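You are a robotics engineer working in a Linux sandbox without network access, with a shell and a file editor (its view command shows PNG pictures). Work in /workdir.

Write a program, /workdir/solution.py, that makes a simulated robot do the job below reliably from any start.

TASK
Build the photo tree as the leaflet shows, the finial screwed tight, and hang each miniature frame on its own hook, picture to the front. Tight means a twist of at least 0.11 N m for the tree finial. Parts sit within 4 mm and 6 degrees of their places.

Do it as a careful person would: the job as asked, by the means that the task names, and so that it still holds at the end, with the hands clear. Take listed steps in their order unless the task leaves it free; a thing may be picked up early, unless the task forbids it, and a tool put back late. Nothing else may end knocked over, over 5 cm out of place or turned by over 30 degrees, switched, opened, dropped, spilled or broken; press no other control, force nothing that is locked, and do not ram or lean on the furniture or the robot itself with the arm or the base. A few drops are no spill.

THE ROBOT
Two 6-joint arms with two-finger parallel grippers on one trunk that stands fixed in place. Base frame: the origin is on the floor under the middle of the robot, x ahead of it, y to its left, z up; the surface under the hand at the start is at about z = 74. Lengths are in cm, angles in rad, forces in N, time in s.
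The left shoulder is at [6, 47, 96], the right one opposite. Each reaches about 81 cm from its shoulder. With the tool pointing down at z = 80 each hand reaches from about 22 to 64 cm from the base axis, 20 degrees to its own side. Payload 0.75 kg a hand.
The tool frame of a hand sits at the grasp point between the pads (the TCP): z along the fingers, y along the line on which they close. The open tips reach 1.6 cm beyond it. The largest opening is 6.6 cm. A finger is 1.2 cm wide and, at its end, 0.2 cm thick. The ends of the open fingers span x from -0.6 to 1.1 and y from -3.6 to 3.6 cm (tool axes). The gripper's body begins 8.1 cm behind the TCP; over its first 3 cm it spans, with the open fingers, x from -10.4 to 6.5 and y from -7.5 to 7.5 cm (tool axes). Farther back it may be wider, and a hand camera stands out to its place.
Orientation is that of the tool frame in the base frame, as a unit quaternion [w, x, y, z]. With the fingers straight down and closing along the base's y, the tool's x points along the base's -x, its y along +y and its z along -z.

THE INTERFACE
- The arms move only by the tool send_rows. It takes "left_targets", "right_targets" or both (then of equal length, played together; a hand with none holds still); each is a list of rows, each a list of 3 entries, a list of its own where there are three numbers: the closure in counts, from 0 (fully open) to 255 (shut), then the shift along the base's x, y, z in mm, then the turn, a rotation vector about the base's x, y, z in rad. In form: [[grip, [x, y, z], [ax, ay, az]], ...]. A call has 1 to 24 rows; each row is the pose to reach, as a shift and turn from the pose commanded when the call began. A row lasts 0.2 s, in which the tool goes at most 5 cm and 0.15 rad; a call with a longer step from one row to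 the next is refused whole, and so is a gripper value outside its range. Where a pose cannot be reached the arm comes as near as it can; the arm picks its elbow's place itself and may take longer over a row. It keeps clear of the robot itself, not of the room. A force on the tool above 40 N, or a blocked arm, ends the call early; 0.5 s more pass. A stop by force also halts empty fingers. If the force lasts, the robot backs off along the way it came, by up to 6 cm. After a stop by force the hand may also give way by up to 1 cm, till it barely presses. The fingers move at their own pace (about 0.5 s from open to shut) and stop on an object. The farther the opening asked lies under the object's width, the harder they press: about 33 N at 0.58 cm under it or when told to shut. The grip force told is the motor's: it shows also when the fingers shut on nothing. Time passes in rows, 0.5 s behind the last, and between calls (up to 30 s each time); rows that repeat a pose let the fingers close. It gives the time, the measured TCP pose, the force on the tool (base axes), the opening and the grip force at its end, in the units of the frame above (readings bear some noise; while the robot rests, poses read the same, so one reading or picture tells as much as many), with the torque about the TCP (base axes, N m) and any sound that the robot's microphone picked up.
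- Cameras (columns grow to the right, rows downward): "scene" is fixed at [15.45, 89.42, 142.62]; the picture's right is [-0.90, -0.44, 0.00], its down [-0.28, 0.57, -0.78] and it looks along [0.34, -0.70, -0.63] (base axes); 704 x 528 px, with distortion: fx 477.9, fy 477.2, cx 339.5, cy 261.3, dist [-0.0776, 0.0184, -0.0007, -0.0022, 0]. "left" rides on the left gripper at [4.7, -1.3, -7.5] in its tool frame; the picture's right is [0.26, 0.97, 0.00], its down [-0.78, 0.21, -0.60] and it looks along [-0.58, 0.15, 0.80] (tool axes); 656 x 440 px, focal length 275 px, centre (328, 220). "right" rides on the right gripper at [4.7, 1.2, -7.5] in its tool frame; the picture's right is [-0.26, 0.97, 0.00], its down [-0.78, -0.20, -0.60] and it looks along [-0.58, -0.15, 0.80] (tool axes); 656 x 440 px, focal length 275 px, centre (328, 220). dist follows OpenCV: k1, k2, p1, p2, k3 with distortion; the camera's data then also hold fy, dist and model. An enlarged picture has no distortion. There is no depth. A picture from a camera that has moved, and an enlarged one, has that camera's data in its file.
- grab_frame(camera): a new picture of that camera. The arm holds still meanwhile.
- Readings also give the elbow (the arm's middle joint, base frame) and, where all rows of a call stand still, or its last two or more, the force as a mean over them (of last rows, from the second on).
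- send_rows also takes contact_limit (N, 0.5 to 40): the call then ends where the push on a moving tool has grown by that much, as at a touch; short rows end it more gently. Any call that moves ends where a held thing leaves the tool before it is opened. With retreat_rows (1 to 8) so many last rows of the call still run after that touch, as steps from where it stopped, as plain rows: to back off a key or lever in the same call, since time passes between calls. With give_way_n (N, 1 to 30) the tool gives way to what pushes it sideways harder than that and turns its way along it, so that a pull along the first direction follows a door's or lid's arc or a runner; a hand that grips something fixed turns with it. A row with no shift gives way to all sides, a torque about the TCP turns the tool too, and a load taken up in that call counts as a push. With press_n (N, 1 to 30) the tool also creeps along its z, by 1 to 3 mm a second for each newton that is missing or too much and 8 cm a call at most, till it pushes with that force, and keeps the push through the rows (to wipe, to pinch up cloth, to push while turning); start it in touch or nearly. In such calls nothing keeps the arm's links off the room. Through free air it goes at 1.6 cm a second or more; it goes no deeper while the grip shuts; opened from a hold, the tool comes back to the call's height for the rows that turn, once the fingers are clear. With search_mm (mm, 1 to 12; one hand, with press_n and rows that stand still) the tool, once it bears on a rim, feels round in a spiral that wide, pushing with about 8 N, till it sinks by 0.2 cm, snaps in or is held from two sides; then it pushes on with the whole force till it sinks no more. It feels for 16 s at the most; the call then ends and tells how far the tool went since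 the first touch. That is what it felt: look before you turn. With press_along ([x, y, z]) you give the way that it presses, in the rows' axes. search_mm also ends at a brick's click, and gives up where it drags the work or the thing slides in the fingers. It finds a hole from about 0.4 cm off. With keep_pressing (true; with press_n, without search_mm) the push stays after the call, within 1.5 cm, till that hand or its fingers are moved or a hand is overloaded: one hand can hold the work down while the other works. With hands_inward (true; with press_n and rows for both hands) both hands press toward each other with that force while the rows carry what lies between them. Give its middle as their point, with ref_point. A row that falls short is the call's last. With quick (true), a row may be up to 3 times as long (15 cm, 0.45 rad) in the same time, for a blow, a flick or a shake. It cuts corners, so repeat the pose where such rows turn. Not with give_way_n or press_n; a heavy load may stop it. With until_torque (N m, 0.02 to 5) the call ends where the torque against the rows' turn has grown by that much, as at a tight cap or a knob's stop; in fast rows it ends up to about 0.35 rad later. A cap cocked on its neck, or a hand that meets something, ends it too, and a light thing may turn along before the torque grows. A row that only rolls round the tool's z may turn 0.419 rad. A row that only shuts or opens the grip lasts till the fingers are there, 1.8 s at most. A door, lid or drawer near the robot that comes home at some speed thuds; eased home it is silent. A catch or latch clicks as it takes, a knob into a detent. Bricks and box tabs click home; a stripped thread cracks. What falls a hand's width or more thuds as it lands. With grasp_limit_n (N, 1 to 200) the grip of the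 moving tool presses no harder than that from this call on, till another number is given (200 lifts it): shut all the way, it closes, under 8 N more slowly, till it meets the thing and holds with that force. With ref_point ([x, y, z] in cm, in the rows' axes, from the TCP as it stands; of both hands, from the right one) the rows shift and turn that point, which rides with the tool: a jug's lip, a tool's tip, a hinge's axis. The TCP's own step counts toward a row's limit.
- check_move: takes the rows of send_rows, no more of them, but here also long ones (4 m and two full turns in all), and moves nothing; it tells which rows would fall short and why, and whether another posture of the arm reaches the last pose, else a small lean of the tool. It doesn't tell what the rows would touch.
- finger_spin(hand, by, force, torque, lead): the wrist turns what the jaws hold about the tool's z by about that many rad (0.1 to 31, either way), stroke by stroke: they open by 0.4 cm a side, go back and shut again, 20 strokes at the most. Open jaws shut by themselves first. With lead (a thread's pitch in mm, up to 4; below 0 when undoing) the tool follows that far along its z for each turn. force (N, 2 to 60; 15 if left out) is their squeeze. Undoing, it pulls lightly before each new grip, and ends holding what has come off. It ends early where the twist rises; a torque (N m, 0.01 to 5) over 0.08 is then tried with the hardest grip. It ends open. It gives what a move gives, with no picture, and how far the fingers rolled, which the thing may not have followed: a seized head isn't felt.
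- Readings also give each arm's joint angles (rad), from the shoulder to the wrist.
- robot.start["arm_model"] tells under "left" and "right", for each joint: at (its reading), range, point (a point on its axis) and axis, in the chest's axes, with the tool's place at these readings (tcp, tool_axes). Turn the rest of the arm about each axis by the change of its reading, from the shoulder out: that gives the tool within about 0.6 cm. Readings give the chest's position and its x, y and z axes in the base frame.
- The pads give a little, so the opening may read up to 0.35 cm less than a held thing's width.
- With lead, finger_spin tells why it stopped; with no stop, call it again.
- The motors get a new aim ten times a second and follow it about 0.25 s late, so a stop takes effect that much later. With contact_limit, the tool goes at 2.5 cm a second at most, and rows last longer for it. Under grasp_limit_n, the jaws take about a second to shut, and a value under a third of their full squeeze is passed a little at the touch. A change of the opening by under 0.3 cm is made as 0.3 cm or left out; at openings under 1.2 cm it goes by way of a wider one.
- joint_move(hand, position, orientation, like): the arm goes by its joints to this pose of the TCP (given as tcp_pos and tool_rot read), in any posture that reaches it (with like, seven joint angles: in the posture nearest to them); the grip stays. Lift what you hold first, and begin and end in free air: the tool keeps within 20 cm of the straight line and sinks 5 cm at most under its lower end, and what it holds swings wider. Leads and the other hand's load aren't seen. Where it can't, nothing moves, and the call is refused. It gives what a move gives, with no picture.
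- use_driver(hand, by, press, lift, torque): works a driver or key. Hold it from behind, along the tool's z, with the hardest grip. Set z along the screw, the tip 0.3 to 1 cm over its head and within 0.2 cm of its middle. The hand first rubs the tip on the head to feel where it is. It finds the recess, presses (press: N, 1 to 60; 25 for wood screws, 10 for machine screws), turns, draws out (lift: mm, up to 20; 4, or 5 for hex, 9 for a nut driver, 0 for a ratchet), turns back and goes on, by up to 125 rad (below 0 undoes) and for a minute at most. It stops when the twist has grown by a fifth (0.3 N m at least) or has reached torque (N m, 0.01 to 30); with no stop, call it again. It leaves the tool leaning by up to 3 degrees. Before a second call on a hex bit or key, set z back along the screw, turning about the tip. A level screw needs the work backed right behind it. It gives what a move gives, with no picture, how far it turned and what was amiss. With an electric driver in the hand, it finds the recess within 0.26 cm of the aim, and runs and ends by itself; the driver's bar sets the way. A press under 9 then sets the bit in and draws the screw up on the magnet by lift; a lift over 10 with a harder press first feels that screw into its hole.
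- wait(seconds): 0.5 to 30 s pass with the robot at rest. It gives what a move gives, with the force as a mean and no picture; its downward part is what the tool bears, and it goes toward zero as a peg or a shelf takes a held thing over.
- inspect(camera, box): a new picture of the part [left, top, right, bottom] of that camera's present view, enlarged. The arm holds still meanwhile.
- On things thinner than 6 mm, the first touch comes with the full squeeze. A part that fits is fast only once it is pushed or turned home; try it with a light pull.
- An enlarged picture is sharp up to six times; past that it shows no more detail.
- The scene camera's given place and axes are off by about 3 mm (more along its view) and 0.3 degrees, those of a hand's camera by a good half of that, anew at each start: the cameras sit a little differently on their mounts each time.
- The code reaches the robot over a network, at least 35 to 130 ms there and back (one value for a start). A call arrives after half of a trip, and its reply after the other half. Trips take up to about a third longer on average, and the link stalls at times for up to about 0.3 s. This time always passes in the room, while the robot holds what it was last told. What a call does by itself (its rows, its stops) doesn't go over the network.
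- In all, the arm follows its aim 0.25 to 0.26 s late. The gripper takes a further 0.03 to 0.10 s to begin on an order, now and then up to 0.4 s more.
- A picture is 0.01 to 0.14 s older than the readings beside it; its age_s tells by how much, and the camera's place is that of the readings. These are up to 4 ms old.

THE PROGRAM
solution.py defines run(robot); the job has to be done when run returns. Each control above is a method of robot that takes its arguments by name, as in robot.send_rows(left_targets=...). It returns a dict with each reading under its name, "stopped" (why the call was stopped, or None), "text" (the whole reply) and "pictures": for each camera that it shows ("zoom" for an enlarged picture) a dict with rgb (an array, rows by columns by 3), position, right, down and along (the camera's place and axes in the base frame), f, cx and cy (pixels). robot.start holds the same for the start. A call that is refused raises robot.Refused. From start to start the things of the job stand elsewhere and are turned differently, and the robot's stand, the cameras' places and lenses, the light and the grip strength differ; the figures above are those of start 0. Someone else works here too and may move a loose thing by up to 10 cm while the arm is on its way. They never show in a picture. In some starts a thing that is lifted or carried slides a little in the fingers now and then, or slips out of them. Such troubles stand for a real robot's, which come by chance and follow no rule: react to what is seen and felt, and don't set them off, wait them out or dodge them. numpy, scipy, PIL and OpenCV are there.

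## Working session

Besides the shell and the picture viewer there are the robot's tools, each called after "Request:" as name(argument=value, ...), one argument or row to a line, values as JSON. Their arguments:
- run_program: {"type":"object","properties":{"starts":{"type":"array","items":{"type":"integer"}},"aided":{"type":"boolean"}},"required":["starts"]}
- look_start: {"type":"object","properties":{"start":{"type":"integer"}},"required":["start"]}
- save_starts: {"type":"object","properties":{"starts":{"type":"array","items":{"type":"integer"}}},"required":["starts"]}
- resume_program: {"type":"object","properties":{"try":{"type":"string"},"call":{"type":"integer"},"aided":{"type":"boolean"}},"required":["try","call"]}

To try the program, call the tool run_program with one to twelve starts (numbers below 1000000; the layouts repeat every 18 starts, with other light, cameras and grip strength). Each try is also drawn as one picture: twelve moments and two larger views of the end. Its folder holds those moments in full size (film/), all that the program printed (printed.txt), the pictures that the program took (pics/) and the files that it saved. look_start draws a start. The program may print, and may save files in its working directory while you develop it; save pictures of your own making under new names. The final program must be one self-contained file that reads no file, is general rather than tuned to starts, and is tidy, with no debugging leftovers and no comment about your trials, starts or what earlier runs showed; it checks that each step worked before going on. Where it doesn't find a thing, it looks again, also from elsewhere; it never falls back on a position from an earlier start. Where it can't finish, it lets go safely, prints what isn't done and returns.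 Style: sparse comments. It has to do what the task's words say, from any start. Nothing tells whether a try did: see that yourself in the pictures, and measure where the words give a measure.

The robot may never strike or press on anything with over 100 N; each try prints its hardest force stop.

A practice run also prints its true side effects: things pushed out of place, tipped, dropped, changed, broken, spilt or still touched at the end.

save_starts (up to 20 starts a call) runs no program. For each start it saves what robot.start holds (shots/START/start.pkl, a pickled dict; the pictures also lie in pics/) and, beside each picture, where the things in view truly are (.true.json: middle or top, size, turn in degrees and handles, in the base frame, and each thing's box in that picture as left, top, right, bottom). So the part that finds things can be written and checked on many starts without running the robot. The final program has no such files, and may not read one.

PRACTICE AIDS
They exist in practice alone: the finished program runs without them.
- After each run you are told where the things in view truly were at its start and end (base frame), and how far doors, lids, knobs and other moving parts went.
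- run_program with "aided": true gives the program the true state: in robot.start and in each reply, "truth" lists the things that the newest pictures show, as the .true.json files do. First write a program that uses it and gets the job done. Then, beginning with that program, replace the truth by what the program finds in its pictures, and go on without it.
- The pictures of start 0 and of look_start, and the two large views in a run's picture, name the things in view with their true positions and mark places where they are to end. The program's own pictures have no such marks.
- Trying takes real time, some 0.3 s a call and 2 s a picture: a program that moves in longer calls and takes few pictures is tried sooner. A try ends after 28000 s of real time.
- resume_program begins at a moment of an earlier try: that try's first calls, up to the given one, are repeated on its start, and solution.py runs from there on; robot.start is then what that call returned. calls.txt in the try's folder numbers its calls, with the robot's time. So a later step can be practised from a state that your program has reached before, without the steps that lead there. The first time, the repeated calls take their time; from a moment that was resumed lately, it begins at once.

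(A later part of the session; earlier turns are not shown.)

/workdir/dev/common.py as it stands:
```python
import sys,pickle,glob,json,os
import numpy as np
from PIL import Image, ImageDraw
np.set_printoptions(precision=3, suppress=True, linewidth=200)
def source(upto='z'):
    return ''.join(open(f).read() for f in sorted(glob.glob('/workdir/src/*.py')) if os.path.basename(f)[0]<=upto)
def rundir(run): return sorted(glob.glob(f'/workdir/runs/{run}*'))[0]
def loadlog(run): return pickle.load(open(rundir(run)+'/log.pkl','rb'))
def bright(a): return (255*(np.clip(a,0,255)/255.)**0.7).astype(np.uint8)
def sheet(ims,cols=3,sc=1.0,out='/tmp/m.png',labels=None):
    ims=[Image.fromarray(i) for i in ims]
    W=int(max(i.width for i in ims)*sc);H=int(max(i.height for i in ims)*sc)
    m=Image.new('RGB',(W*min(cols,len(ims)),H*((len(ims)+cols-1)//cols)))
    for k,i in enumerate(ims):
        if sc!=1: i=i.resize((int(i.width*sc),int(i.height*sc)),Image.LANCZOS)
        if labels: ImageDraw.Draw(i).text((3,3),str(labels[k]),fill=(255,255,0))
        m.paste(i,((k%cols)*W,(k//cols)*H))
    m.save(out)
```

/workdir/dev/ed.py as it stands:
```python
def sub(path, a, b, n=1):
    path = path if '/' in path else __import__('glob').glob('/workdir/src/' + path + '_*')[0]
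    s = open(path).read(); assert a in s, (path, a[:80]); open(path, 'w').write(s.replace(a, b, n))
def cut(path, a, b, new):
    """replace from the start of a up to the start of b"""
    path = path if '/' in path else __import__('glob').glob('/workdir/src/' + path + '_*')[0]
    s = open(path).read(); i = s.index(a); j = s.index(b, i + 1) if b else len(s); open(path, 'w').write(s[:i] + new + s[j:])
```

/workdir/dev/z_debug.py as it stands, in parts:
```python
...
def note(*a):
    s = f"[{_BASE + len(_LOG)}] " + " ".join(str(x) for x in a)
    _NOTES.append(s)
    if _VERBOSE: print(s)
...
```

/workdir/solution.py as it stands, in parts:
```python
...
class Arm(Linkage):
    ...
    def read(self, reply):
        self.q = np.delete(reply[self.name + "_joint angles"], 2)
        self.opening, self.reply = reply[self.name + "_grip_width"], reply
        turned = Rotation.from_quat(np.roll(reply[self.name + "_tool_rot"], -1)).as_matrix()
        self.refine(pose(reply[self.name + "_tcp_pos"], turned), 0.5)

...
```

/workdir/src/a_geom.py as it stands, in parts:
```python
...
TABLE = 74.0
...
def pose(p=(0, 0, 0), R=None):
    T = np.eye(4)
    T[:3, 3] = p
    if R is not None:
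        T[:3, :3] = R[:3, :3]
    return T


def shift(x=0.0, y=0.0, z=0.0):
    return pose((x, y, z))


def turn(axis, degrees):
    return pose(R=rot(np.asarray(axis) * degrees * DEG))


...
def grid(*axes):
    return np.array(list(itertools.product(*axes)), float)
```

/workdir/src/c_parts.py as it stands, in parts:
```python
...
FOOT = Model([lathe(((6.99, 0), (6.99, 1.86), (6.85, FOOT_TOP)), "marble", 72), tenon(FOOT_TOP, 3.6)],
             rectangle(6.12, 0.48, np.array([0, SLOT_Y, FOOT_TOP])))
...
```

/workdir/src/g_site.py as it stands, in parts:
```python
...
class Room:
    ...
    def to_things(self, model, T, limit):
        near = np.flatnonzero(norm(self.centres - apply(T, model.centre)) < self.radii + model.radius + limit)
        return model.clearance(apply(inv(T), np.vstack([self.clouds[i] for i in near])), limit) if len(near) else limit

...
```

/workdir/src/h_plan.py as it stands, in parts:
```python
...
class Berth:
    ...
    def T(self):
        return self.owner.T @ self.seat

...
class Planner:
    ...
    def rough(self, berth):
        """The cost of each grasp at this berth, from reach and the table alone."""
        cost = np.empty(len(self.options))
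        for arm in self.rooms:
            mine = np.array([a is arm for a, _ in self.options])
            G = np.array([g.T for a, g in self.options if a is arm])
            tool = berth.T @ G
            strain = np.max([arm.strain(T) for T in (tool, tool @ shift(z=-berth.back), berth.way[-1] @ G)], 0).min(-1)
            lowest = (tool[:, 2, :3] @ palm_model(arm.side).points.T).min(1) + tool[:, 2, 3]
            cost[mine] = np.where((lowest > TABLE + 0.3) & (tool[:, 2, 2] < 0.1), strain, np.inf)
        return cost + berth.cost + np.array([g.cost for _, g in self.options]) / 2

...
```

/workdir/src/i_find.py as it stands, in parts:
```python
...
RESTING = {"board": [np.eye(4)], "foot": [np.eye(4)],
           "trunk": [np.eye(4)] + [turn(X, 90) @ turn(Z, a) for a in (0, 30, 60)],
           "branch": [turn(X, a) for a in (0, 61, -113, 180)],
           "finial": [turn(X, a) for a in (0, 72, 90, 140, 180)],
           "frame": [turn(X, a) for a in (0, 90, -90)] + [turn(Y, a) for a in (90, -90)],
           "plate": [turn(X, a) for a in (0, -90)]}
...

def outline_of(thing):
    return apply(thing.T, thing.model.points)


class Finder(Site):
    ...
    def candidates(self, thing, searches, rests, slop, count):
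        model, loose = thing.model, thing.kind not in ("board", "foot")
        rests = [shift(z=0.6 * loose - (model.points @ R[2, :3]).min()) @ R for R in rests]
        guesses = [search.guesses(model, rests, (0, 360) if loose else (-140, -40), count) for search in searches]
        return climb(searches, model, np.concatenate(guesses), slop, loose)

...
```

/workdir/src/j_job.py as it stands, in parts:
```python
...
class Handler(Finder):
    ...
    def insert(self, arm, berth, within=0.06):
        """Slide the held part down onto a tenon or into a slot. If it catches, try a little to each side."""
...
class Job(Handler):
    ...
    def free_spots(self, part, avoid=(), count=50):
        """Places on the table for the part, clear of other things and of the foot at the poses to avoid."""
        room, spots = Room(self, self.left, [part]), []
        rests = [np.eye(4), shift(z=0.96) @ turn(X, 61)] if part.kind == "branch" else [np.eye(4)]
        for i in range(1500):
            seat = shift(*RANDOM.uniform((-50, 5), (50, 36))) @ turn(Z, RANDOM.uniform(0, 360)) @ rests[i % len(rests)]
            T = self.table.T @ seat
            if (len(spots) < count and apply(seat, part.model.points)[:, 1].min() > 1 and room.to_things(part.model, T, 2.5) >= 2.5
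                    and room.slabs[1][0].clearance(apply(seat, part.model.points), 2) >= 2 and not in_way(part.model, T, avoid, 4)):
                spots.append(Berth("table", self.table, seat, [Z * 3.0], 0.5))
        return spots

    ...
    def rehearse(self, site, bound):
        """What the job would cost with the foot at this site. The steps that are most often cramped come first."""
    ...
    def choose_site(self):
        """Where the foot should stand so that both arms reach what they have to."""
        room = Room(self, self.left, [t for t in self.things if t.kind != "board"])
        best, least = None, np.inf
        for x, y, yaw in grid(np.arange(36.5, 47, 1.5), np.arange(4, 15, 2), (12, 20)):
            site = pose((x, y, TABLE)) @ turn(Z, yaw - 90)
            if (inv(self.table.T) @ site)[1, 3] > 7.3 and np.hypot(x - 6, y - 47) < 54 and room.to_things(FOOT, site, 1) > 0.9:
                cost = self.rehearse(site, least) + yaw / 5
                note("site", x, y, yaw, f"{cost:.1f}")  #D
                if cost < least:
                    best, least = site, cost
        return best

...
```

```bash
cd /workdir && python3 - <<'E'
import sys; sys.path.insert(0,'dev')
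from ed import *
cut('j','        best, least = None, np.inf','        return best','''        best, least, front = self.foot.T, np.inf, max(self.table.T[0, 3] + 7.2, 36.5)
        for x, reach, yaw in grid(front + np.array([0, 1.5, 3]), (51, 52, 50, 52.6, 49), (20, 12)):
            y = self.left.shoulder[1] - np.sqrt(max(reach ** 2 - (x - self.left.shoulder[0]) ** 2, 0))
            site = pose((x, y, TABLE)) @ turn(Z, yaw - 90)
            if room.to_things(FOOT, site, 1) > 0.7:
                cost = self.rehearse(site, least - yaw / 5) + yaw / 5
                note("site", x, y, yaw, f"{cost:.1f}")  #D
                if cost < least:
                    best, least = site, cost
''')
sub('h','(tool[:, 2, 2] < 0.1), strain, np.inf)','(tool[:, 2, 2] < 0.55), strain + 6 * np.maximum(tool[:, 2, 2], 0), np.inf)')
sub('j','''        rests = [np.eye(4), shift(z=0.96) @ turn(X, 61)] if part.kind == "branch" else [np.eye(4)]
''','''        rests = [rest_on(part.model, R) for R in RESTING[part.kind][:1 + (part.kind in ("branch", "finial"))]]
''')
sub('i','''def outline_of(thing):''','''def rest_on(model, R, height=0.0):
    return shift(z=height - (model.points @ R[2, :3]).min()) @ R


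def outline_of(thing):''')
sub('i','rests = [shift(z=0.6 * loose - (model.points @ R[2, :3]).min()) @ R for R in rests]','rests = [rest_on(model, R, 0.6 * loose) for R in rests]')
E
(timeout 570 python3 dev/fake.py 0 16 13 > /tmp/a.txt 2>&1 &  timeout 570 python3 dev/fake.py 15 17 3 14 > /tmp/b.txt 2>&1; wait); cat /tmp/a.txt /tmp/b.txt
```

```text
0 [37.2  6.6] ['short left goal [ 0.3   0.87 -0.] 4.7', "finial left ('table', array([53. 16.0", "finial left ('table', array([54.] 6.5", "red right ('hook', array([37.9, ] 4.9"] calls 311 rows 2599 cpu 63
16 [39.5  8.5] ["plate right ('peg', array([ 31.2 11.2", 'plate right goal [ 1.    0.    0] 5.9', "red right ('hook', array([40. ,  10.6", "blue right ('peg', array([ 39.7,] 6.7"] calls 310 rows 2437 cpu 97
13 [37.1  5.1] ["short left ('table', array([54.4 16.5", 'short left goal [ 0.53  0.5  -0.] 6.2', "red right ('hook', array([37.8, ] 5.2"] calls 295 rows 2505 cpu 74
15 [37.2  4.6] ['short left goal [ 0.    1.    0.] 4.5', "red right ('hook', array([37.9, ] 5.4"] calls 288 rows 2387 cpu 21
17 [36.5  4.9] ["plate right ('peg', array([ 31.4 11.0", 'plate right goal [ 1.    0.    0] 5.8', "red right ('hook', array([37.2, ] 5.1"] calls 295 rows 2424 cpu 82
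3 [38.   8.5] ["red right ('hook', array([40. , ] 5.3", "purple right ('peg', array([ 44.] 8.5"] calls 300 rows 2373 cpu 85
14 [42.2  8.8] ["red right ('hook', array([44.2, ] 6.0"] calls 301 rows 2455 cpu 20
```

```bash
cd /workdir && grep -n "rest_on" src/*.py | head && python3 dev/make.py && python3 -c "import ast;ast.parse(open('solution.py').read())" && tail -3 solution.py; df -h /workdir | tail -1; du -sh runs
```

```text
src/i_find.py:16:def rest_on(model, R, height=0.0):
src/i_find.py:55:        rests = [rest_on(model, R, 0.6 * loose) for R in rests]
src/j_job.py:258:        rests = [rest_on(part.model, R) for R in RESTING[part.kind][:1 + (part.kind in ("branch", "finial"))]]
        _pk.dump((_BASE, _FITS, _SNAPS), open("fits.pkl", "wb"))
        open("notes.txt", "w").write("\n".join(_NOTES) + "\n")
        print("calls", len(_LOG), "wall", round(_time.time() - t), "cpu", round(_time.process_time()))
/dev/vda        252G  3.2G   78G   4% /
1.6G	runs
```

Request:
run_program(
  starts=[0,3,4,5,9,14],
)

```text
start 0: the program ran to its end; ended at 1351 s after 894 calls; force stops 0; side effects: none; picture: runs/032_start0/film.png
truly, at the start (base frame, cm): plain trunk piece middle [61.2, 31.0, 79.1], turned -88.0 degrees; long branch middle [37.6, 46.3, 76.3], turned 91.0 degrees; plain trunk piece middle [54.2, 30.8, 79.1], turned -88.0 degrees; middle branch middle [54.4, 43.5, 77.5], turned 2.0 degrees; threaded trunk piece middle [47.2, 30.6, 78.8], turned -88.0 degrees; short branch middle [71.1, 34.3, 75.7], turned 53.0 degrees; title plate middle [44.1, -26.5, 76.0], turned -95.0 degrees; red miniature frame middle [52.6, -27.2, 78.6], turned -95.0 degrees; blue miniature frame middle [61.8, -19.7, 78.6], turned -95.0 degrees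; green miniature frame middle [51.9, -35.5, 78.6], turned -95.0 degrees; yellow miniature frame middle [61.1, -28.0, 78.6], turned -95.0 degrees; white miniature frame middle [60.4, -36.2, 78.6], turned -95.0 degrees; purple miniature frame middle [53.3, -19.0, 78.6], turned -95.0 degrees; tree finial middle [41.6, 21.9, 75.6], turned 24.0 degrees; miniature board middle [51.6, -27.2, 74.8], turned -95.0 degrees; tree foot middle [55.0, 7.0, 75.8], turned -90.0 degrees
truly, at the end (base frame, cm): plain trunk piece middle [39.9, 8.8, 88.0], turned -68.0 degrees; long branch middle [39.1, 8.6, 84.0], turned -72.0 degrees; plain trunk piece middle [39.9, 8.8, 80.5], turned -70.0 degrees; middle branch middle [39.1, 8.5, 91.5], turned -70.0 degrees; threaded trunk piece middle [39.9, 8.8, 95.2], turned -68.0 degrees; short branch middle [39.0, 8.6, 99.0], turned -71.0 degrees; title plate middle [36.0, 7.4, 76.6], turned -70.0 degrees; red miniature frame middle [34.3, 21.7, 81.5], turned -72.0 degrees; blue miniature frame middle [43.3, -4.8, 81.5], turned -72.0 degrees; green miniature frame middle [35.4, 17.3, 89.0], turned -70.0 degrees; yellow miniature frame middle [42.0, -0.5, 89.0], turned -70.0 degrees; white miniature frame middle [37.1, 13.2, 96.5], turned -72.0 degrees; purple miniature frame middle [40.2, 3.6, 96.5], turned -72.0 degrees; tree finial middle [39.9, 8.8, 100.0], turned 30.0 degrees; branch board middle [50.3, 40.2, 75.4], turned -89.0 degrees; tree foot middle [39.9, 8.8, 75.8], turned -70.0 degrees
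calls 894 wall 1597 cpu 270

start 3: the program ran to its end; ended at 1226 s after 823 calls; force stops 0; side effects: none; picture: runs/032_start3/film.png
truly, at the start (base frame, cm): plain trunk piece middle [53.2, 36.1, 79.1], turned -104.0 degrees; long branch middle [47.6, 56.7, 77.5], turned -14.0 degrees; plain trunk piece middle [46.5, 37.8, 79.1], turned -104.0 degrees; middle branch middle [50.0, 49.9, 77.5], turned -14.0 degrees; threaded trunk piece middle [39.7, 39.5, 78.8], turned -104.0 degrees; short branch middle [62.0, 38.9, 75.7], turned -20.0 degrees; title plate middle [37.1, -16.6, 76.0], turned -96.0 degrees; red miniature frame middle [45.5, -17.5, 78.6], turned -96.0 degrees; blue miniature frame middle [54.8, -10.2, 78.6], turned -96.0 degrees; green miniature frame middle [44.6, -25.8, 78.6], turned -96.0 degrees; yellow miniature frame middle [54.0, -18.4, 78.6], turned -96.0 degrees; white miniature frame middle [53.1, -26.7, 78.6], turned -96.0 degrees; purple miniature frame middle [46.4, -9.3, 78.6], turned -96.0 degrees; tree finial middle [35.4, 45.0, 76.1], turned -119.0 degrees; miniature board middle [44.5, -17.4, 74.8], turned -96.0 degrees; tree foot middle [50.0, 12.0, 75.8], turned -90.0 degrees
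truly, at the end (base frame, cm): plain trunk piece middle [36.6, 9.4, 88.1], turned -70.0 degrees; long branch middle [36.2, 8.8, 84.0], turned -70.0 degrees; plain trunk piece middle [37.1, 9.0, 80.6], turned -70.0 degrees; middle branch middle [35.4, 9.4, 91.5], turned -68.0 degrees; threaded trunk piece middle [35.8, 10.1, 95.3], turned -70.0 degrees; short branch middle [34.5, 10.2, 98.9], turned -73.0 degrees; title plate middle [33.4, 7.5, 76.6], turned -70.0 degrees; red miniature frame middle [31.2, 21.9, 80.8], turned -70.0 degrees; blue miniature frame middle [40.8, -4.4, 82.3], turned -70.0 degrees; green miniature frame middle [31.2, 18.0, 87.6], turned -73.0 degrees; yellow miniature frame middle [53.9, -18.5, 78.6], turned -96.0 degrees; white miniature frame middle [53.1, -26.7, 78.6], turned -96.0 degrees; purple miniature frame middle [46.4, -9.3, 78.6], turned -96.0 degrees; tree finial middle [35.2, 10.6, 100.0], turned -171.0 degrees; miniature board middle [44.5, -17.5, 74.8], turned -96.0 degrees; tree foot middle [37.3, 8.9, 75.8], turned -70.0 degrees
TROUBLE 265 ['threaded trunk'] short
TROUBLE 791 ['blue'] green
TROUBLE 809 ['blue'] green
TROUBLE 817 ['blue'] Trouble('no way to handle the green')
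TROUBLE 819 ['blue'] Trouble('no way to handle the green')
TROUBLE 821 ['blue'] Trouble('no way to handle the green')
TROUBLE 823 ['blue'] Trouble('no way to handle the green')
Not done: green, yellow, white, purple
calls 823 wall 1515 cpu 254

start 4: the program ran to its end; ended at 1431 s after 884 calls; force stops 0; side effects: none; picture: runs/032_start4/film.png
truly, at the start (base frame, cm): plain trunk piece middle [49.8, 17.4, 79.1], turned -96.0 degrees; long branch middle [41.1, 36.9, 77.5], turned -6.0 degrees; plain trunk piece middle [42.8, 18.1, 79.1], turned -96.0 degrees; middle branch middle [44.5, 30.6, 77.5], turned -6.0 degrees; threaded trunk piece middle [35.8, 18.7, 78.8], turned -96.0 degrees; short branch middle [48.4, 24.1, 77.5], turned -6.0 degrees; title plate middle [33.6, -40.5, 76.0], turned -86.0 degrees; red miniature frame middle [42.1, -39.9, 78.6], turned -86.0 degrees; blue miniature frame middle [50.0, -31.0, 78.6], turned -86.0 degrees; green miniature frame middle [42.7, -48.2, 78.6], turned -86.0 degrees; yellow miniature frame middle [50.6, -39.3, 78.6], turned -86.0 degrees; white miniature frame middle [51.1, -47.6, 78.6], turned -86.0 degrees; purple miniature frame middle [41.5, -31.6, 78.6], turned -86.0 degrees; tree finial middle [27.7, 21.8, 76.1], turned 52.0 degrees; tree foot middle [45.0, -8.0, 75.8], turned -90.0 degrees; miniature board middle [41.1, -40.0, 74.8], turned -86.0 degrees
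truly, at the end (base frame, cm): plain trunk piece middle [36.2, 4.8, 80.5], turned -75.0 degrees; long branch middle [35.3, 4.6, 84.0], turned -76.0 degrees; plain trunk piece middle [36.2, 4.8, 88.0], turned -76.0 degrees; middle branch middle [35.3, 4.6, 91.5], turned -77.0 degrees; threaded trunk piece middle [36.1, 4.8, 95.2], turned 104.0 degrees; short branch middle [35.3, 4.7, 99.0], turned -79.0 degrees; title plate middle [32.0, 4.0, 76.6], turned -79.0 degrees; red miniature frame middle [31.7, 18.1, 81.5], turned -77.0 degrees; blue miniature frame middle [38.2, -9.1, 81.5], turned -76.0 degrees; green miniature frame middle [32.8, 13.8, 89.0], turned -77.0 degrees; yellow miniature frame middle [37.0, -4.7, 89.0], turned -77.0 degrees; white miniature frame middle [33.9, 9.5, 96.5], turned -80.0 degrees; purple miniature frame middle [35.8, -0.3, 96.5], turned -80.0 degrees; tree finial middle [36.1, 4.8, 100.0], turned 4.0 degrees; miniature board middle [41.2, -40.0, 74.8], turned -86.0 degrees; branch board middle [40.3, 28.1, 75.4], turned -95.0 degrees
TROUBLE 247 ['middle'] Stopped('stopped in row 5 (left hand): the held thing left the tool; the commanded pose is now the m
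calls 884 wall 1600 cpu 236

start 5: the program ran to its end; ended at 657 s after 399 calls; force stops 0; side effects: none; picture: runs/032_start5/film.png
truly, at the start (base frame, cm): plain trunk piece middle [56.4, 26.9, 79.1], turned -85.0 degrees; long branch middle [44.4, 44.6, 77.5], turned 5.0 degrees; plain trunk piece middle [49.4, 26.4, 79.1], turned -85.0 degrees; middle branch middle [48.9, 39.0, 77.5], turned 5.0 degrees; threaded trunk piece middle [42.4, 25.8, 78.8], turned -85.0 degrees; short branch middle [65.3, 15.6, 75.7], turned 45.0 degrees; title plate middle [39.2, -31.8, 76.0], turned -93.0 degrees; red miniature frame middle [47.7, -32.2, 78.6], turned -93.0 degrees; blue miniature frame middle [56.5, -24.3, 78.6], turned -93.0 degrees; green miniature frame middle [47.3, -40.5, 78.6], turned -93.0 degrees; yellow miniature frame middle [56.2, -32.6, 78.6], turned -93.0 degrees; white miniature frame middle [55.8, -40.9, 78.6], turned -93.0 degrees; purple miniature frame middle [48.0, -23.9, 78.6], turned -93.0 degrees; tree finial middle [43.1, 33.4, 76.1], turned 168.0 degrees; miniature board middle [46.7, -32.1, 74.8], turned -93.0 degrees; tree foot middle [50.0, 2.0, 75.8], turned -90.0 degrees
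truly, at the end (base frame, cm): plain trunk piece middle [36.4, 6.2, 88.0], turned -79.0 degrees; long branch middle [35.6, 6.0, 84.0], turned -79.0 degrees; plain trunk piece middle [36.4, 6.2, 80.5], turned -79.0 degrees; middle branch middle [35.6, 6.0, 91.5], turned -79.0 degrees; threaded trunk piece middle [36.4, 6.2, 95.2], turned -79.0 degrees; short branch middle [35.5, 6.0, 99.0], turned -79.0 degrees; title plate middle [32.2, 5.3, 76.6], turned -78.0 degrees; red miniature frame middle [47.7, -32.3, 78.6], turned -92.0 degrees; blue miniature frame middle [56.5, -24.3, 78.6], turned -92.0 degrees; green miniature frame middle [47.4, -40.6, 78.6], turned -92.0 degrees; yellow miniature frame middle [56.2, -32.6, 78.6], turned -92.0 degrees; white miniature frame middle [55.9, -40.9, 78.6], turned -92.0 degrees; purple miniature frame middle [48.0, -24.0, 78.6], turned -92.0 degrees; tree finial middle [41.7, 38.1, 76.1], turned -144.0 degrees; branch board middle [45.1, 35.6, 75.4], turned -85.0 degrees; miniature board middle [46.7, -32.3, 74.8], turned -92.0 degrees
TROUBLE 380 ['plate'] Stopped('stopped in row 8 (left hand): the held thing left the tool; the commanded pose is now the m
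TROUBLE 390 ['plate'] Trouble('no way to handle the finial')
TROUBLE 393 ['plate'] Trouble('no way to handle the finial')
TROUBLE 395 ['plate'] Trouble('no way to handle the finial')
TROUBLE 397 ['plate'] Trouble('no way to handle the finial')
TROUBLE 399 ['plate'] Trouble('no way to handle the finial')
Not done: finial, red, blue, green, yellow, white, purple
calls 399 wall 821 cpu 159

start 9: the program ran to its end; ended at 3975 s after 1682 calls; force stops 0; side effects: none; picture: runs/032_start9/film.png
truly, at the start (base frame, cm): plain trunk piece middle [54.8, 20.2, 79.1], turned -101.0 degrees; long branch middle [48.1, 40.5, 77.5], turned -11.0 degrees; plain trunk piece middle [47.9, 21.6, 79.1], turned -101.0 degrees; middle branch middle [50.9, 33.8, 77.5], turned -11.0 degrees; threaded trunk piece middle [41.1, 22.9, 78.8], turned -101.0 degrees; short branch middle [54.1, 27.1, 77.5], turned -11.0 degrees; title plate middle [36.6, -30.9, 76.0], turned -101.0 degrees; red miniature frame middle [45.0, -32.6, 78.6], turned -101.0 degrees; blue miniature frame middle [54.9, -26.1, 78.6], turned -101.0 degrees; green miniature frame middle [43.4, -40.7, 78.6], turned -101.0 degrees; yellow miniature frame middle [53.3, -34.2, 78.6], turned -101.0 degrees; white miniature frame middle [51.7, -42.4, 78.6], turned -101.0 degrees; purple miniature frame middle [46.6, -24.4, 78.6], turned -101.0 degrees; tree finial middle [34.5, 24.9, 76.1], turned 93.0 degrees; miniature board middle [44.0, -32.4, 74.8], turned -101.0 degrees; tree foot middle [50.0, -3.0, 75.8], turned -90.0 degrees
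truly, at the end (base frame, cm): plain trunk piece middle [36.6, 5.1, 88.1], turned -78.0 degrees; long branch middle [36.0, 4.6, 84.0], turned -78.0 degrees; plain trunk piece middle [36.9, 4.7, 80.6], turned -78.0 degrees; middle branch middle [35.6, 5.3, 91.5], turned -79.0 degrees; threaded trunk piece middle [36.2, 5.9, 95.3], turned -78.0 degrees; short branch middle [35.1, 6.2, 99.0], turned -81.0 degrees; title plate middle [32.8, 3.8, 76.6], turned -79.0 degrees; red miniature frame middle [32.6, 18.2, 81.0], turned -78.0 degrees; blue miniature frame middle [38.9, -9.1, 82.1], turned -77.0 degrees; green miniature frame middle [33.2, 14.5, 87.9], turned -73.0 degrees; yellow miniature frame middle [53.3, -34.1, 78.6], turned -101.0 degrees; white miniature frame middle [51.8, -42.3, 78.6], turned -101.0 degrees; purple miniature frame middle [46.5, -24.4, 78.6], turned -101.0 degrees; tree finial middle [35.9, 6.4, 100.0], turned 32.0 degrees; branch board middle [46.1, 31.6, 75.4], turned -101.0 degrees; miniature board middle [44.0, -32.3, 74.8], turned -101.0 degrees
TROUBLE 731 ['blue'] green
TROUBLE 918 ['blue'] Trouble('the green is nowhere to be seen')
TROUBLE 1112 ['blue'] Trouble('the green is nowhere to be seen')
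TROUBLE 1308 ['blue'] Trouble('the green is nowhere to be seen')
TROUBLE 1493 ['blue'] Trouble('the green is nowhere to be seen')
TROUBLE 1680 ['blue'] Trouble('the green is nowhere to be seen')
Not done: green, yellow, white, purple
calls 1682 wall 3717 cpu 1084

start 14: the program ran to its end; ended at 998 s after 700 calls; force stops 0; side effects: none; picture: runs/032_start14/film.png
truly, at the start (base frame, cm): plain trunk piece middle [65.2, 16.2, 79.1], turned -101.0 degrees; long branch middle [58.4, 36.5, 77.5], turned -11.0 degrees; plain trunk piece middle [58.3, 17.5, 79.1], turned -101.0 degrees; middle branch middle [61.2, 29.8, 77.5], turned -11.0 degrees; threaded trunk piece middle [51.4, 18.9, 78.8], turned -101.0 degrees; short branch middle [64.5, 23.1, 77.5], turned -11.0 degrees; title plate middle [47.9, -38.0, 76.0], turned -91.0 degrees; red miniature frame middle [56.4, -38.1, 78.6], turned -91.0 degrees; blue miniature frame middle [65.0, -29.9, 78.6], turned -91.0 degrees; green miniature frame middle [56.3, -46.4, 78.6], turned -91.0 degrees; yellow miniature frame middle [64.9, -38.2, 78.6], turned -91.0 degrees; white miniature frame middle [64.8, -46.5, 78.6], turned -91.0 degrees; purple miniature frame middle [56.5, -29.8, 78.6], turned -91.0 degrees; tree finial middle [48.6, 24.9, 76.1], turned -147.0 degrees; tree foot middle [60.0, -3.0, 75.8], turned -90.0 degrees; branch board middle [56.7, 27.5, 75.4], turned -101.0 degrees
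truly, at the end (base frame, cm): plain trunk piece middle [41.4, -9.8, 78.5], turned -151.0 degrees; long branch middle [58.4, 36.5, 77.5], turned -11.0 degrees; plain trunk piece middle [58.3, 17.5, 79.1], turned -101.0 degrees; middle branch middle [61.2, 29.8, 77.5], turned -11.0 degrees; threaded trunk piece middle [51.4, 18.9, 78.8], turned -101.0 degrees; short branch middle [64.5, 23.1, 77.5], turned -11.0 degrees; title plate middle [47.9, -38.0, 76.0], turned -91.0 degrees; red miniature frame middle [56.4, -38.1, 78.6], turned -91.0 degrees; blue miniature frame middle [65.0, -29.9, 78.6], turned -91.0 degrees; green miniature frame middle [56.3, -46.4, 78.6], turned -91.0 degrees; yellow miniature frame middle [64.9, -38.2, 78.6], turned -91.0 degrees; white miniature frame middle [64.8, -46.5, 78.6], turned -91.0 degrees; purple miniature frame middle [56.5, -29.8, 78.6], turned -91.0 degrees; tree finial middle [48.6, 24.9, 76.1], turned -147.0 degrees; tree foot middle [41.0, 9.4, 75.8], turned -114.0 degrees
TROUBLE 182 ['foot'] Trouble('the lower trunk does not go in')
TROUBLE 285 ['foot'] Trouble('the lower trunk does not go in')
TROUBLE 401 ['foot'] Trouble('the lower trunk does not go in')
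TROUBLE 490 ['foot'] Trouble('the lower trunk does not go in')
TROUBLE 585 ['foot'] Trouble('the lower trunk does not go in')
TROUBLE 682 ['foot'] Trouble('the lower trunk does not go in')
Not done: lower trunk, long, upper trunk, middle, threaded trunk, short, plate, finial, red, blue, green, yellow, white, purple
calls 700 wall 1035 cpu 129
```

View /workdir/runs/032_start3/film.png

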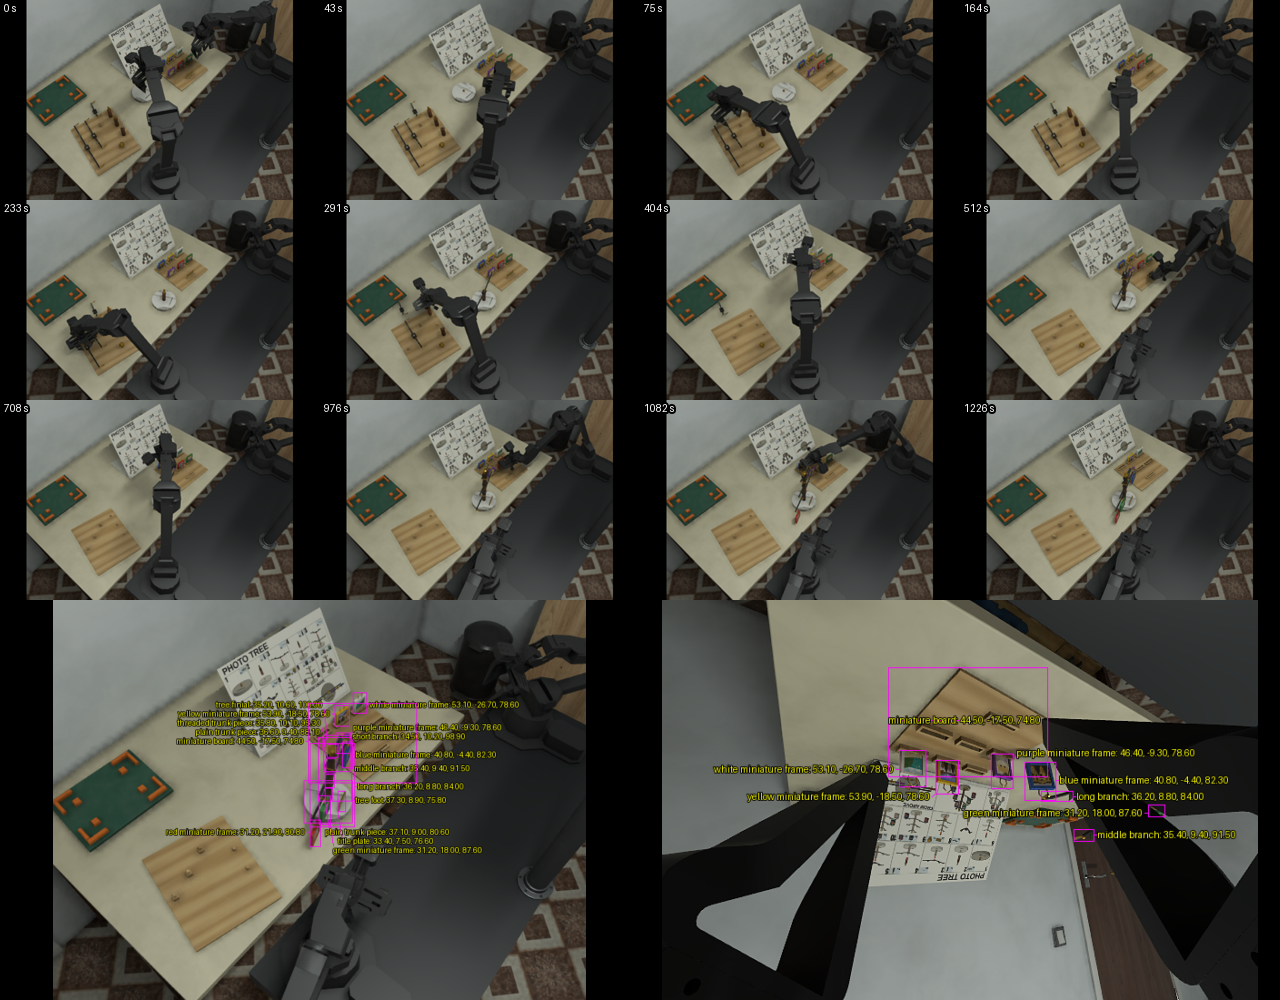

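```bash
cd /workdir; awk '/SNAP red$/{f=1} f' runs/032_start3/notes.txt | grep -v "  down" | cut -c1-170 | head -120
```

```text
[594] SNAP red
[594] plan red right ('hook', array([32.4, 16.5, 85.1])) [-1.    0.    0.    0.    0.81 -0.59] 5.9
[600] confirm red 0.70 [-0.1  0.  -0. ]
[604] confirm red 0.68 [-0.  -0.   0.1]
[607] gripped red 5.08 5.2 [ 0.6  0.5 -0.7  0.1 -0.1  0.1]
[611] in hand red 0.52 [ 0.   0.3 -1.2  0.5  0.6 -0.6]
[611] SNAP red in hand
[611] plan red right ('hook', array([32.4, 16.5, 85.1])) [-1.    0.    0.01 -0.01  0.82 -0.58] 5.4
[616] measure 0.52 0.81 [ -0.6 -36.8  13.8  -0.3   0.7  -0.2] slid [-0.2 -0.3 -0.2  0.2 -0.2  0. ] doubt 0.038
[622] measure 0.55 0.81 [  0.3 -23.7   9.1   0.7  -0.2  -0.7] slid [-0.4 -0.1  0.9  0.2 -1.  -0. ] doubt 0.024
[626] measure 0.61 0.79 [ 0.   0.1 10.2 -0.2 -0.1 -0.1] slid [ 0.1  0.   0.   0.   0.1 -0.1] doubt 0.023
[631] measure 0.61 0.79 [-0.8 -0.3  0.1  0.2  0.5  0.4] slid [ 0.   0.   0.  -0.1 -0.1  0. ] doubt 0.022
[635] tree [-1.55 -0.51] [ 1.23  3.92 -1.76]
[638] WEAK [('red', array([0.5 , 0.23, 0.23]))]
[641] left red 0.63 [-9.2 -1.4  0.4  1.3  7.1  6.6]
[641] plan red left goal [-1.    0.    0.    0.    0.67 -0.74] 3.0
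[647] confirm red 0.57 [-0.5  0.3 -0.3]
[651] confirm red 0.58 [ 0.1 -0.  -0.1]
[656] gripped red 5.08 5.2 [-1.1  0.   0.4  0.3  0.2  0.1]
[660] tree [-1.73 -0.55] [-0.01  1.73 -2.83]
[662] WEAK [('middle', array([0.07, 0.31]))]
[665] measure 0.64 0.73 [ 0.4 -1.9  5.8 -0.1 -4.  -0.2] slid [-0.5  0.1  0.8 -0.2 -0.6 -0.1] doubt 0.023
[668] tree [-1.09 -0.12] [-0.04  1.76 -2.26]
[670] measure 0.68 0.77 [-0.6 -0.1 10.  -0.1 -0.1  0.1] slid [-0.2  0.   0.4 -0.  -0.  -0.1] doubt 0.023
[674] in hand red 0.54 [-0.   0.  -0.2 -0.   0.3 -0. ]
[674] SNAP red in hand
[674] plan red left goal [-1.   -0.   -0.   -0.    0.68 -0.74] 0.8
[678] measure 0.67 0.77 [  2.  -34.6  11.1   0.2  -0.3   0.1] slid [ 0.  -0.1  0.2 -0.  -0.5 -0.1] doubt 0.041
[681] measure 0.72 0.76 [  0.3 -25.4  10.7  -0.5  -0.2   0. ] slid [-0.   0.   0.1  0.   0.1 -0. ] doubt 0.029
[684] measure 0.73 0.67 [ 0.2  0.  10.9 -0.2 -0.1 -0. ] slid [-0.1  0.   0.   0.   0.1 -0. ] doubt 0.022
[687] measure 0.71 0.83 [-0.1  0.6  1.7  0.2 -0.  -0.2] slid [-0.   0.  -0.  -0.  -0.1 -0. ] doubt 0.022
[691] tree [-1.41 -0.17] [-0.03  1.81 -2.71]
[694] left red 0.59 [-4.4 -0.4  0.1 -0.9  3.3 -0.1]
[694] SNAP blue
[694] plan blue right goal [ 1.    0.    0.    0.    0.59 -0.81] 1.7
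[700] WEAK [('blue', array([0.83, 0.34, 0.76]))]
[703] confirm blue 0.42 [-0.1 -0.1 -0. ]
[706] confirm blue 0.40 [ 0.  -0.  -0.1]
[709] gripped blue 5.08 5.2 [ 0.3  0.8  0.5  0.   0.1 -0.3]
[712] WEAK [('blue', array([0.68, 0.35]))]
[714] in hand blue 0.38 [ 2.8 -2.2 -0.6  2.9  3.2  2.5]
[714] SNAP blue in hand
[714] plan blue right goal [ 1.    0.    0.07  0.05  0.54 -0.84] 1.3
[719] measure 0.39 0.77 [  2.5 -38.5   7.2  -1.   -0.6   0. ] slid [-0.3 -0.1 -0.1  0.1 -0.1 -0.2] doubt 0.064
[723] measure 0.38 0.83 [  1.6 -19.2  10.5   4.1  -0.    0.2] slid [ 3.3  0.   2.1 -0.1  4.1 -0.1] doubt 0.056
[727] WEAK [('blue', array([0.52, 0.14]))]
[730] WEAK [('blue', array([0.59, 0.52, 0.16]))]
[733] measure 0.37 0.59 [ 4.1 -3.5 11.4 -5.7 -4.4 -0.3] slid [-5.6  2.4 -2.6 -3.5 -6.2 -1.9] doubt 0.041
[737] measure 0.42 0.63 [ 0.5  3.1  2.8  0.  -0.6  1.1] slid [ 0.1 -0.1 -0.6 -0.1 -0.1  0. ] doubt 0.053
[741] tree [ 0.12 -0.01] [-0.5   1.25 -3.21]
[744] WEAK [('blue', array([0.65, 0.31, 0.57]))]
[747] left blue 0.51 [-1.3  3.5 -0.1  0.   1.   0.8]
[747] SNAP green
[747] plan green right goal [-1.    0.    0.    0.    0.87 -0.5 ] 1.6
[752] confirm green 0.70 [-0.   0.1  0.1]
[756] confirm green 0.58 [-0. -0.  0.]
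[758] gripped green 5.08 5.2 [-0.2  0.2  0.5 -0.3 -0.  -0.5]
[762] in hand green 0.75 [-0.4 -0.4  0.  -0.3 -0.  -0.3]
[762] SNAP green in hand
[762] plan green right goal [-1.    0.01 -0.    0.01  0.87 -0.5 ] 1.4
[767] measure 0.59 0.79 [  1.2 -28.7   8.3   3.2   0.2  -0.4] slid [ 2.5 -0.2  6.2  0.2 -3.8 -0.2] doubt 0.032
[770] measure 0.66 0.79 [  1.3 -25.4  10.1  -0.   -0.2  -0.4] slid [ 0.  -0.1  0.1  0.3 -0.2  0. ] doubt 0.026
[773] measure 0.67 0.78 [ 0.1 -0.3 11.5  0.  -0.5 -0.3] slid [-0.1 -0.   0.2  0.2 -0.1  0. ] doubt 0.024
[778] measure 0.66 0.77 [-0.  -0.3  0.3  0.   0.1  0.9] slid [-0. -0.  0. -0. -0.  0.] doubt 0.023
[782] tree [-2.   -1.16] [-0.71  1.26 -3.03]
[785] WEAK [('green', array([0.3 , 0.12, 0.35]))]
[788] WEAK [('green', array([0.29, 0.11, 0.38]))]
[791] WEAK [('green', array([0.31, 0.18, 0.36]))]
[791] TROUBLE Missing(<<run_path>.Thing object at 0x7f6ca2e3e750>) green
[791] SNAP trouble
[795] review {}
[796] review {}
[796] RELOCATE green
[797] candidate green [34.9 13.  74.9] 0.83 scene
[798] rests ['3:0.80', '94:0.43', '100:0.40', '97:0.79', '97:0.79', '3:0.80'] 1
[798] pinned green [35.  12.9 78.8] 107 3 [0.55]
[798] SNAP green
[798] plan green right ('peg', array([ 44.8, -26.4,  74.6])) [ 1.    0.    0.    0.   -0.87 -0.5 ] 18.9
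[803] WEAK [('green', array([0.09, 0.02, 0.59]))]
[806] WEAK [('green', array([0.3 , 0.42, 0.32]))]
[809] WEAK [('green', array([0.47, 0.41, 0.32]))]
[809] TROUBLE Missing(<<run_path>.Thing object at 0x7f6ca2e3e750>) green
[809] SNAP trouble
[814] review {}
[815] review {}
[815] RELOCATE green
[816] candidate green [34.2 15.4 77.7] 0.81 scene
[817] rests ['3:0.79', '96:0.43', '83:0.40', '97:0.79', '98:0.80', '97:0.79'] 1
[817] pinned green [35.6 11.6 76.9] -49 98 [0.59]
[817] SNAP green
[817] TROUBLE Trouble('no way to handle the green') 
[817] SNAP trouble
[818] review {}
[819] review {}
[819] SNAP green
[819] TROUBLE Trouble('no way to handle the green') 
[819] SNAP trouble
[820] review {}
[821] review {}
[821] SNAP green
[821] TROUBLE Trouble('no way to handle the green') 
[821] SNAP trouble
[822] review {}
[823] review {}
[823] SNAP green
[823] TROUBLE Trouble('no way to handle the green') 
[823] SNAP trouble
```

```bash
cd /workdir && for s in 0 4; do echo == $s; grep "tree \|FINAL\|WEAK\|left \(red\|blue\|green\|yellow\|white\|purple\)\|twists\|RELOC\|pinned" runs/032_start$s/notes.txt | cut -c1-150 | tail -42; done; echo == 14; awk '/SNAP foot$/{f=1} f' runs/032_start14/notes.txt | grep -v "  down\|site" | cut -c1-170 | head -30; echo == 5;  awk '/SNAP finial$/{f=1} f' runs/032_start5/notes.txt | grep -v "  down\|site" | cut -c1-170 | head -22
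```

```text
== 0
[6] pinned branch board [50.1 39.8 74.9] -88 0 [0.68]
[8] pinned frame board [ 51.3 -27.9  74.8] -95 0 [0.73]
[17] pinned foot [54.5  6.5 75.8] -90 0 [0.8, 0.77]
[24] pinned long [37.1 46.  76.2] 90 0 [0.85, 0.82]
[29] pinned middle [53.9 43.1 77.4] 2 0 [0.81, 0.78]
[35] pinned short [70.7 33.9 75.6] 54 0 [0.75, 0.72]
[41] pinned finial [41.1 21.5 75.6] 165 140 [0.92, 0.74]
[183] WEAK [('upper trunk', array([0.29, 0.75]))]
[266] WEAK [('upper trunk', array([0.3]))]
[583] twists [-5.03 -7.27 -6.9 ] -0.0524201614025892
[586] twists [1.44 4.68 7.98] -0.06320406913151849
[589] twists [-1.94 -0.14 -3.65] -0.0015963837829688584
[592] twists [-1.72  0.33 -0.83] -0.029519482148991447
[593] twists [-1.44  0.88 -0.  ] 0.01008174757393637
[630] tree [0.41 0.01] [-1.39  1.23 -0.14]
[633] left red 0.61 [ 0.3  0.6 -0.8 -0.1  0.1 -0.5]
[653] tree [0.11 0.04] [-1.39  1.15 -0.62]
[677] tree [-0.13  0.03] [-1.41  1.03 -0.53]
[680] left red 0.63 [-0.   0.5  0.1  0.2 -0.1 -0.3]
[690] WEAK [('blue', array([0.8 , 0.34, 0.76]))]
[721] tree [0.12 0.05] [-1.25  0.28 -0.96]
[724] left blue 0.41 [-1.7  1.3 -0.3 -0.1  1.4  0.1]
[763] tree [-0.07  0.02] [-1.32  0.09 -1.31]
[766] left green 0.71 [-0.3 -0.9  0.2 -0.5  0.1  0.5]
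[799] tree [0.05 0.02] [-1.44  0.18 -1.53]
[802] left yellow 0.48 [-0.   2.1 -0.4  0.8  0.1 -0.2]
[819] WEAK [('white', array([0.78, 0.68, 0.27]))]
[822] WEAK [('white', array([0.82, 0.75, 0.26]))]
[825] WEAK [('white', array([0.83, 0.74, 0.24]))]
[843] tree [-0.01 -0.01] [-1.43  0.16 -1.39]
[846] left white 0.68 [-0.4 -0.   0.1 -0.4  0.3  0.4]
[883] tree [-0.02  0.01] [-1.39  0.23 -1.1 ]
[886] left purple 0.70 [ 1.  -1.5  0.3 -1.5 -0.7 -0.7]
[894] FINAL [ 0.03 -0.01] [-1.47  0.07 -1.19] ['red', 'blue', 'green', 'yellow', 'white', 'purple']
== 4
[7] pinned branch board [41.3 28.7 74.9] -95 0 [0.72]
[9] pinned frame board [ 42.4 -39.2  74.8] -86 0 [0.85]
[25] pinned foot [46.  -7.4 75.8] -90 0 [0.85, 0.79]
[32] pinned long [42.  37.6 77.3] -5 1 [0.91, 0.91]
[37] pinned middle [45.4 31.2 77.4] -5 0 [0.87, 0.91]
[43] pinned short [49.3 24.8 77.4] -5 0 [0.88, 0.85]
[54] pinned finial [28.6 22.2 75.9] 43 1 [0.85]
[252] RELOCATE threaded trunk
[257] pinned threaded trunk [45.1 14.  75.4] 29 98 [0.87, 0.81]
[396] WEAK [('plate', array([0.83, 0.14, 0.89]))]
[399] WEAK [('plate', array([0.81, 0.15, 0.89]))]
[402] WEAK [('plate', array([0.84, 0.31, 0.89]))]
[592] twists [-5.29 -8.94 -7.91] -0.015584268162529388
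[595] twists [2.08 5.87 8.28] -0.02758579305971029
[598] twists [2.1  1.11 0.35] 0.01683399880716927
[601] twists [ 1.85  0.76 -0.08] 0.05147890321208822
[602] twists [ 1.87  0.82 -0.  ] -0.02609981202963154
[635] tree [ 0.61 -0.02] [ 1.6   0.66 -2.94]
[638] left red 0.62 [ 2.   0.3  0.3  0.3 -1.5 -0.1]
[654] tree [0.06 0.05] [ 1.67  1.06 -1.27]
[659] tree [0.07 0.05] [ 1.62  1.02 -1.22]
[677] tree [-0.19  0.03] [ 1.43  0.91 -1.32]
[679] left red 0.72 [ 0.   2.7 -0.1  1.6 -0.1 -0. ]
[712] tree [0.05 0.05] [ 1.76  1.06 -1.16]
[715] left blue 0.61 [ 0.   0.3 -0.2  0.2  0.   0.1]
[753] tree [-0.09  0.03] [ 1.74  0.99 -1.26]
[756] left green 0.59 [-1.2  0.1  0.2 -0.4  0.8  0.1]
[788] tree [0.06 0.04] [ 1.66  1.1  -1.18]
[791] left yellow 0.67 [ 0.3 -0.4  0.2 -0.8 -0.2 -0.1]
[834] tree [0.03 0.03] [ 1.68  1.16 -1.17]
[837] left white 0.57 [ 0.1 -0.6  0.1 -0.6 -0.1 -0.3]
[873] tree [0.03 0.02] [ 1.7   1.2  -1.09]
[876] left purple 0.68 [ 0.3  0.2  0.2 -0.3 -0.1 -0.7]
[884] FINAL [0.06 0.05] [ 1.76  1.26 -1.02] ['red', 'blue', 'green', 'yellow', 'white', 'purple']
== 14
[43] SNAP foot
[48] confirm foot 0.78 [-0.9 -0.4  0. ]
[51] confirm foot 0.84 [ 0.1 -0.1  0. ]
[54] gripped foot 1.24 1.2 [ 0.5 -0.8 -0.3 -0.4  0.1 -0.1]
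[56] drag [10.1 -6.6 -2.5 -0.2  0.1 -0.7] [-6.9, -18.0, 4.0] 0.88
[57] drag [-11.3   5.9  -2.5  -0.5   0.3   1.1] [5.7, 6.7, -2.5] 0.88
[58] drag [-2.4 -1.7 -2.6 -1.2  0.6  0.4] [-1.7, -3.4, -4.5] 0.88
[64] foot [-3.4 -1.8  0.  -0.   0.   2. ]
[64] SNAP lower trunk
[64] plan lower trunk left goal [-1.    0.    0.    0.    0.57 -0.82] 0.8
[71] confirm lower trunk 0.70 [ 0.2  0.2 -0. ]
[75] confirm lower trunk 0.71 [-0.2  0.1  0. ]
[77] gripped lower trunk 0.8 0.9 [-0.9  0.7  0.1  0.1 -0.2  0. ]
[81] in hand lower trunk 0.69 [ 0.1  0.9 -0.  -0.7 -0.1 -0.6]
[81] SNAP lower trunk in hand
[81] plan lower trunk left goal [-1.    0.02 -0.    0.01  0.57 -0.82] 0.4
[85] measure 0.75 0.56 [ 2.4 -0.3 37.9 -0.1 -0.  -0.6] slid [-0.5  0.1 -0.1 -0.2 -0.3  0.3] doubt 0.050
[90] measure 0.84 0.59 [ 0.7  0.5 20.3 -0.1 -0.2  0.1] slid [ 0.   0.1 -0.3  0.   0.1  0.1] doubt 0.048
[91] ready [-0.2  0.3 18.3  0.   0.1  0.2]
[96] WEAK [('lower trunk', array([0.  , 0.76]))]
[99] measure 0.69 0.63 [ 0.   0.2 15.3 -1.   1.  -0.6] slid [ 2.   2.1 -1.3 -1.3  1.8  0.8] doubt 0.039
[103] measure 0.65 0.61 [ 0.  -0.7 19.3 -0.1 -0.6 -0.1] slid [-0.1 -0.8 -0.1  0.4  0.  -0.2] doubt 0.047
[107] ready [ 0.  -0.5 16.9 -0.   0.5 -0.1]
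[112] measure 0.83 0.62 [ 1.2 -0.3 16.  -1.3 -0.2 -0.1] slid [ 1.8  0.6 -2.1 -0.3  1.7  0.3] doubt 0.050
[117] measure 0.42 0.61 [ 2.   1.4 20.1  1.3 -1.1  0. ] slid [-0.6 -0.6  2.3  0.1 -1.3 -0.3] doubt 0.052
[119] ready [ 0.5  0.4 17.5 -0.   0.4 -0.1]
[124] measure 0.58 0.61 [ 0.7 -0.5 15.9 -1.2  0.4 -0.1] slid [ 0.6  1.  -2.5 -0.6  1.4  0.4] doubt 0.051
[128] measure 0.59 0.61 [-0.5  0.5 20.7  0.3 -0.7 -0.1] slid [-0.  -0.9  0.3  0.5 -0.2 -0.3] doubt 0.050
[130] ready [ 0.6  0.8 17.6 -0.2  0.1  0.1]
[135] measure 0.85 0.63 [ 1.   0.6 15.8 -1.6 -0.2  0.1] slid [ 2.   0.2 -2.3 -0.1  2.1  0.1] doubt 0.050
== 5
[351] SNAP finial
[351] plan finial left goal [-0.5   0.87  0.    0.    0.   -1.  ] 0.2
[358] WEAK [('finial', array([0.81, 0.59, 0.19]))]
[361] WEAK [('finial', array([0.83, 0.58, 0.16]))]
[364] WEAK [('finial', array([0.82, 0.6 , 0.18]))]
[364] confirm finial 0.18 [-0.6  0.2 -0.9]
[369] WEAK [('finial', array([0.88, 0.56, 0.14]))]
[372] WEAK [('finial', array([0.89, 0.57, 0.12]))]
[375] WEAK [('finial', array([0.87, 0.57, 0.1 ]))]
[375] confirm finial 0.10 [0.2 0.5 0.3]
[379] gripped finial 2.43 2.56 [ 0.1 -0.9  0.3 -0.2  0.1 -0.1]
[380] ASTRAY [ 0.   -0.02 -0.01 -0.    0.01  0.  ] [ 0.35  0.45  1.88 -0.    0.85  0.09] stopped in row 8 (left hand): the held thing left the tool; the commanded pose is
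[380] TROUBLE Stopped('stopped in row 8 (left hand): the held thing left the tool; the commanded pose is now the measured one') 
[380] SNAP trouble
[385] review {}
[386] review {}
[386] RELOCATE finial
[387] candidate finial [41.6 37.9 77.6] 0.87 scene
[390] rests ['5:0.73', '42:0.66', '51:0.59', '179:0.77', '179:0.84', '179:0.83'] 2
[390] pinned finial [41.7 37.9 76. ] 148 180 [0.85, 0.83]
[390] SNAP finial
[390] TROUBLE Trouble('no way to handle the finial') 
```

```bash
cd /workdir && C=3 S=0.75 python3 dev/show.py 032_start3 702 703 710 711 712 718 719 726 727
```

```text
(no output)
```

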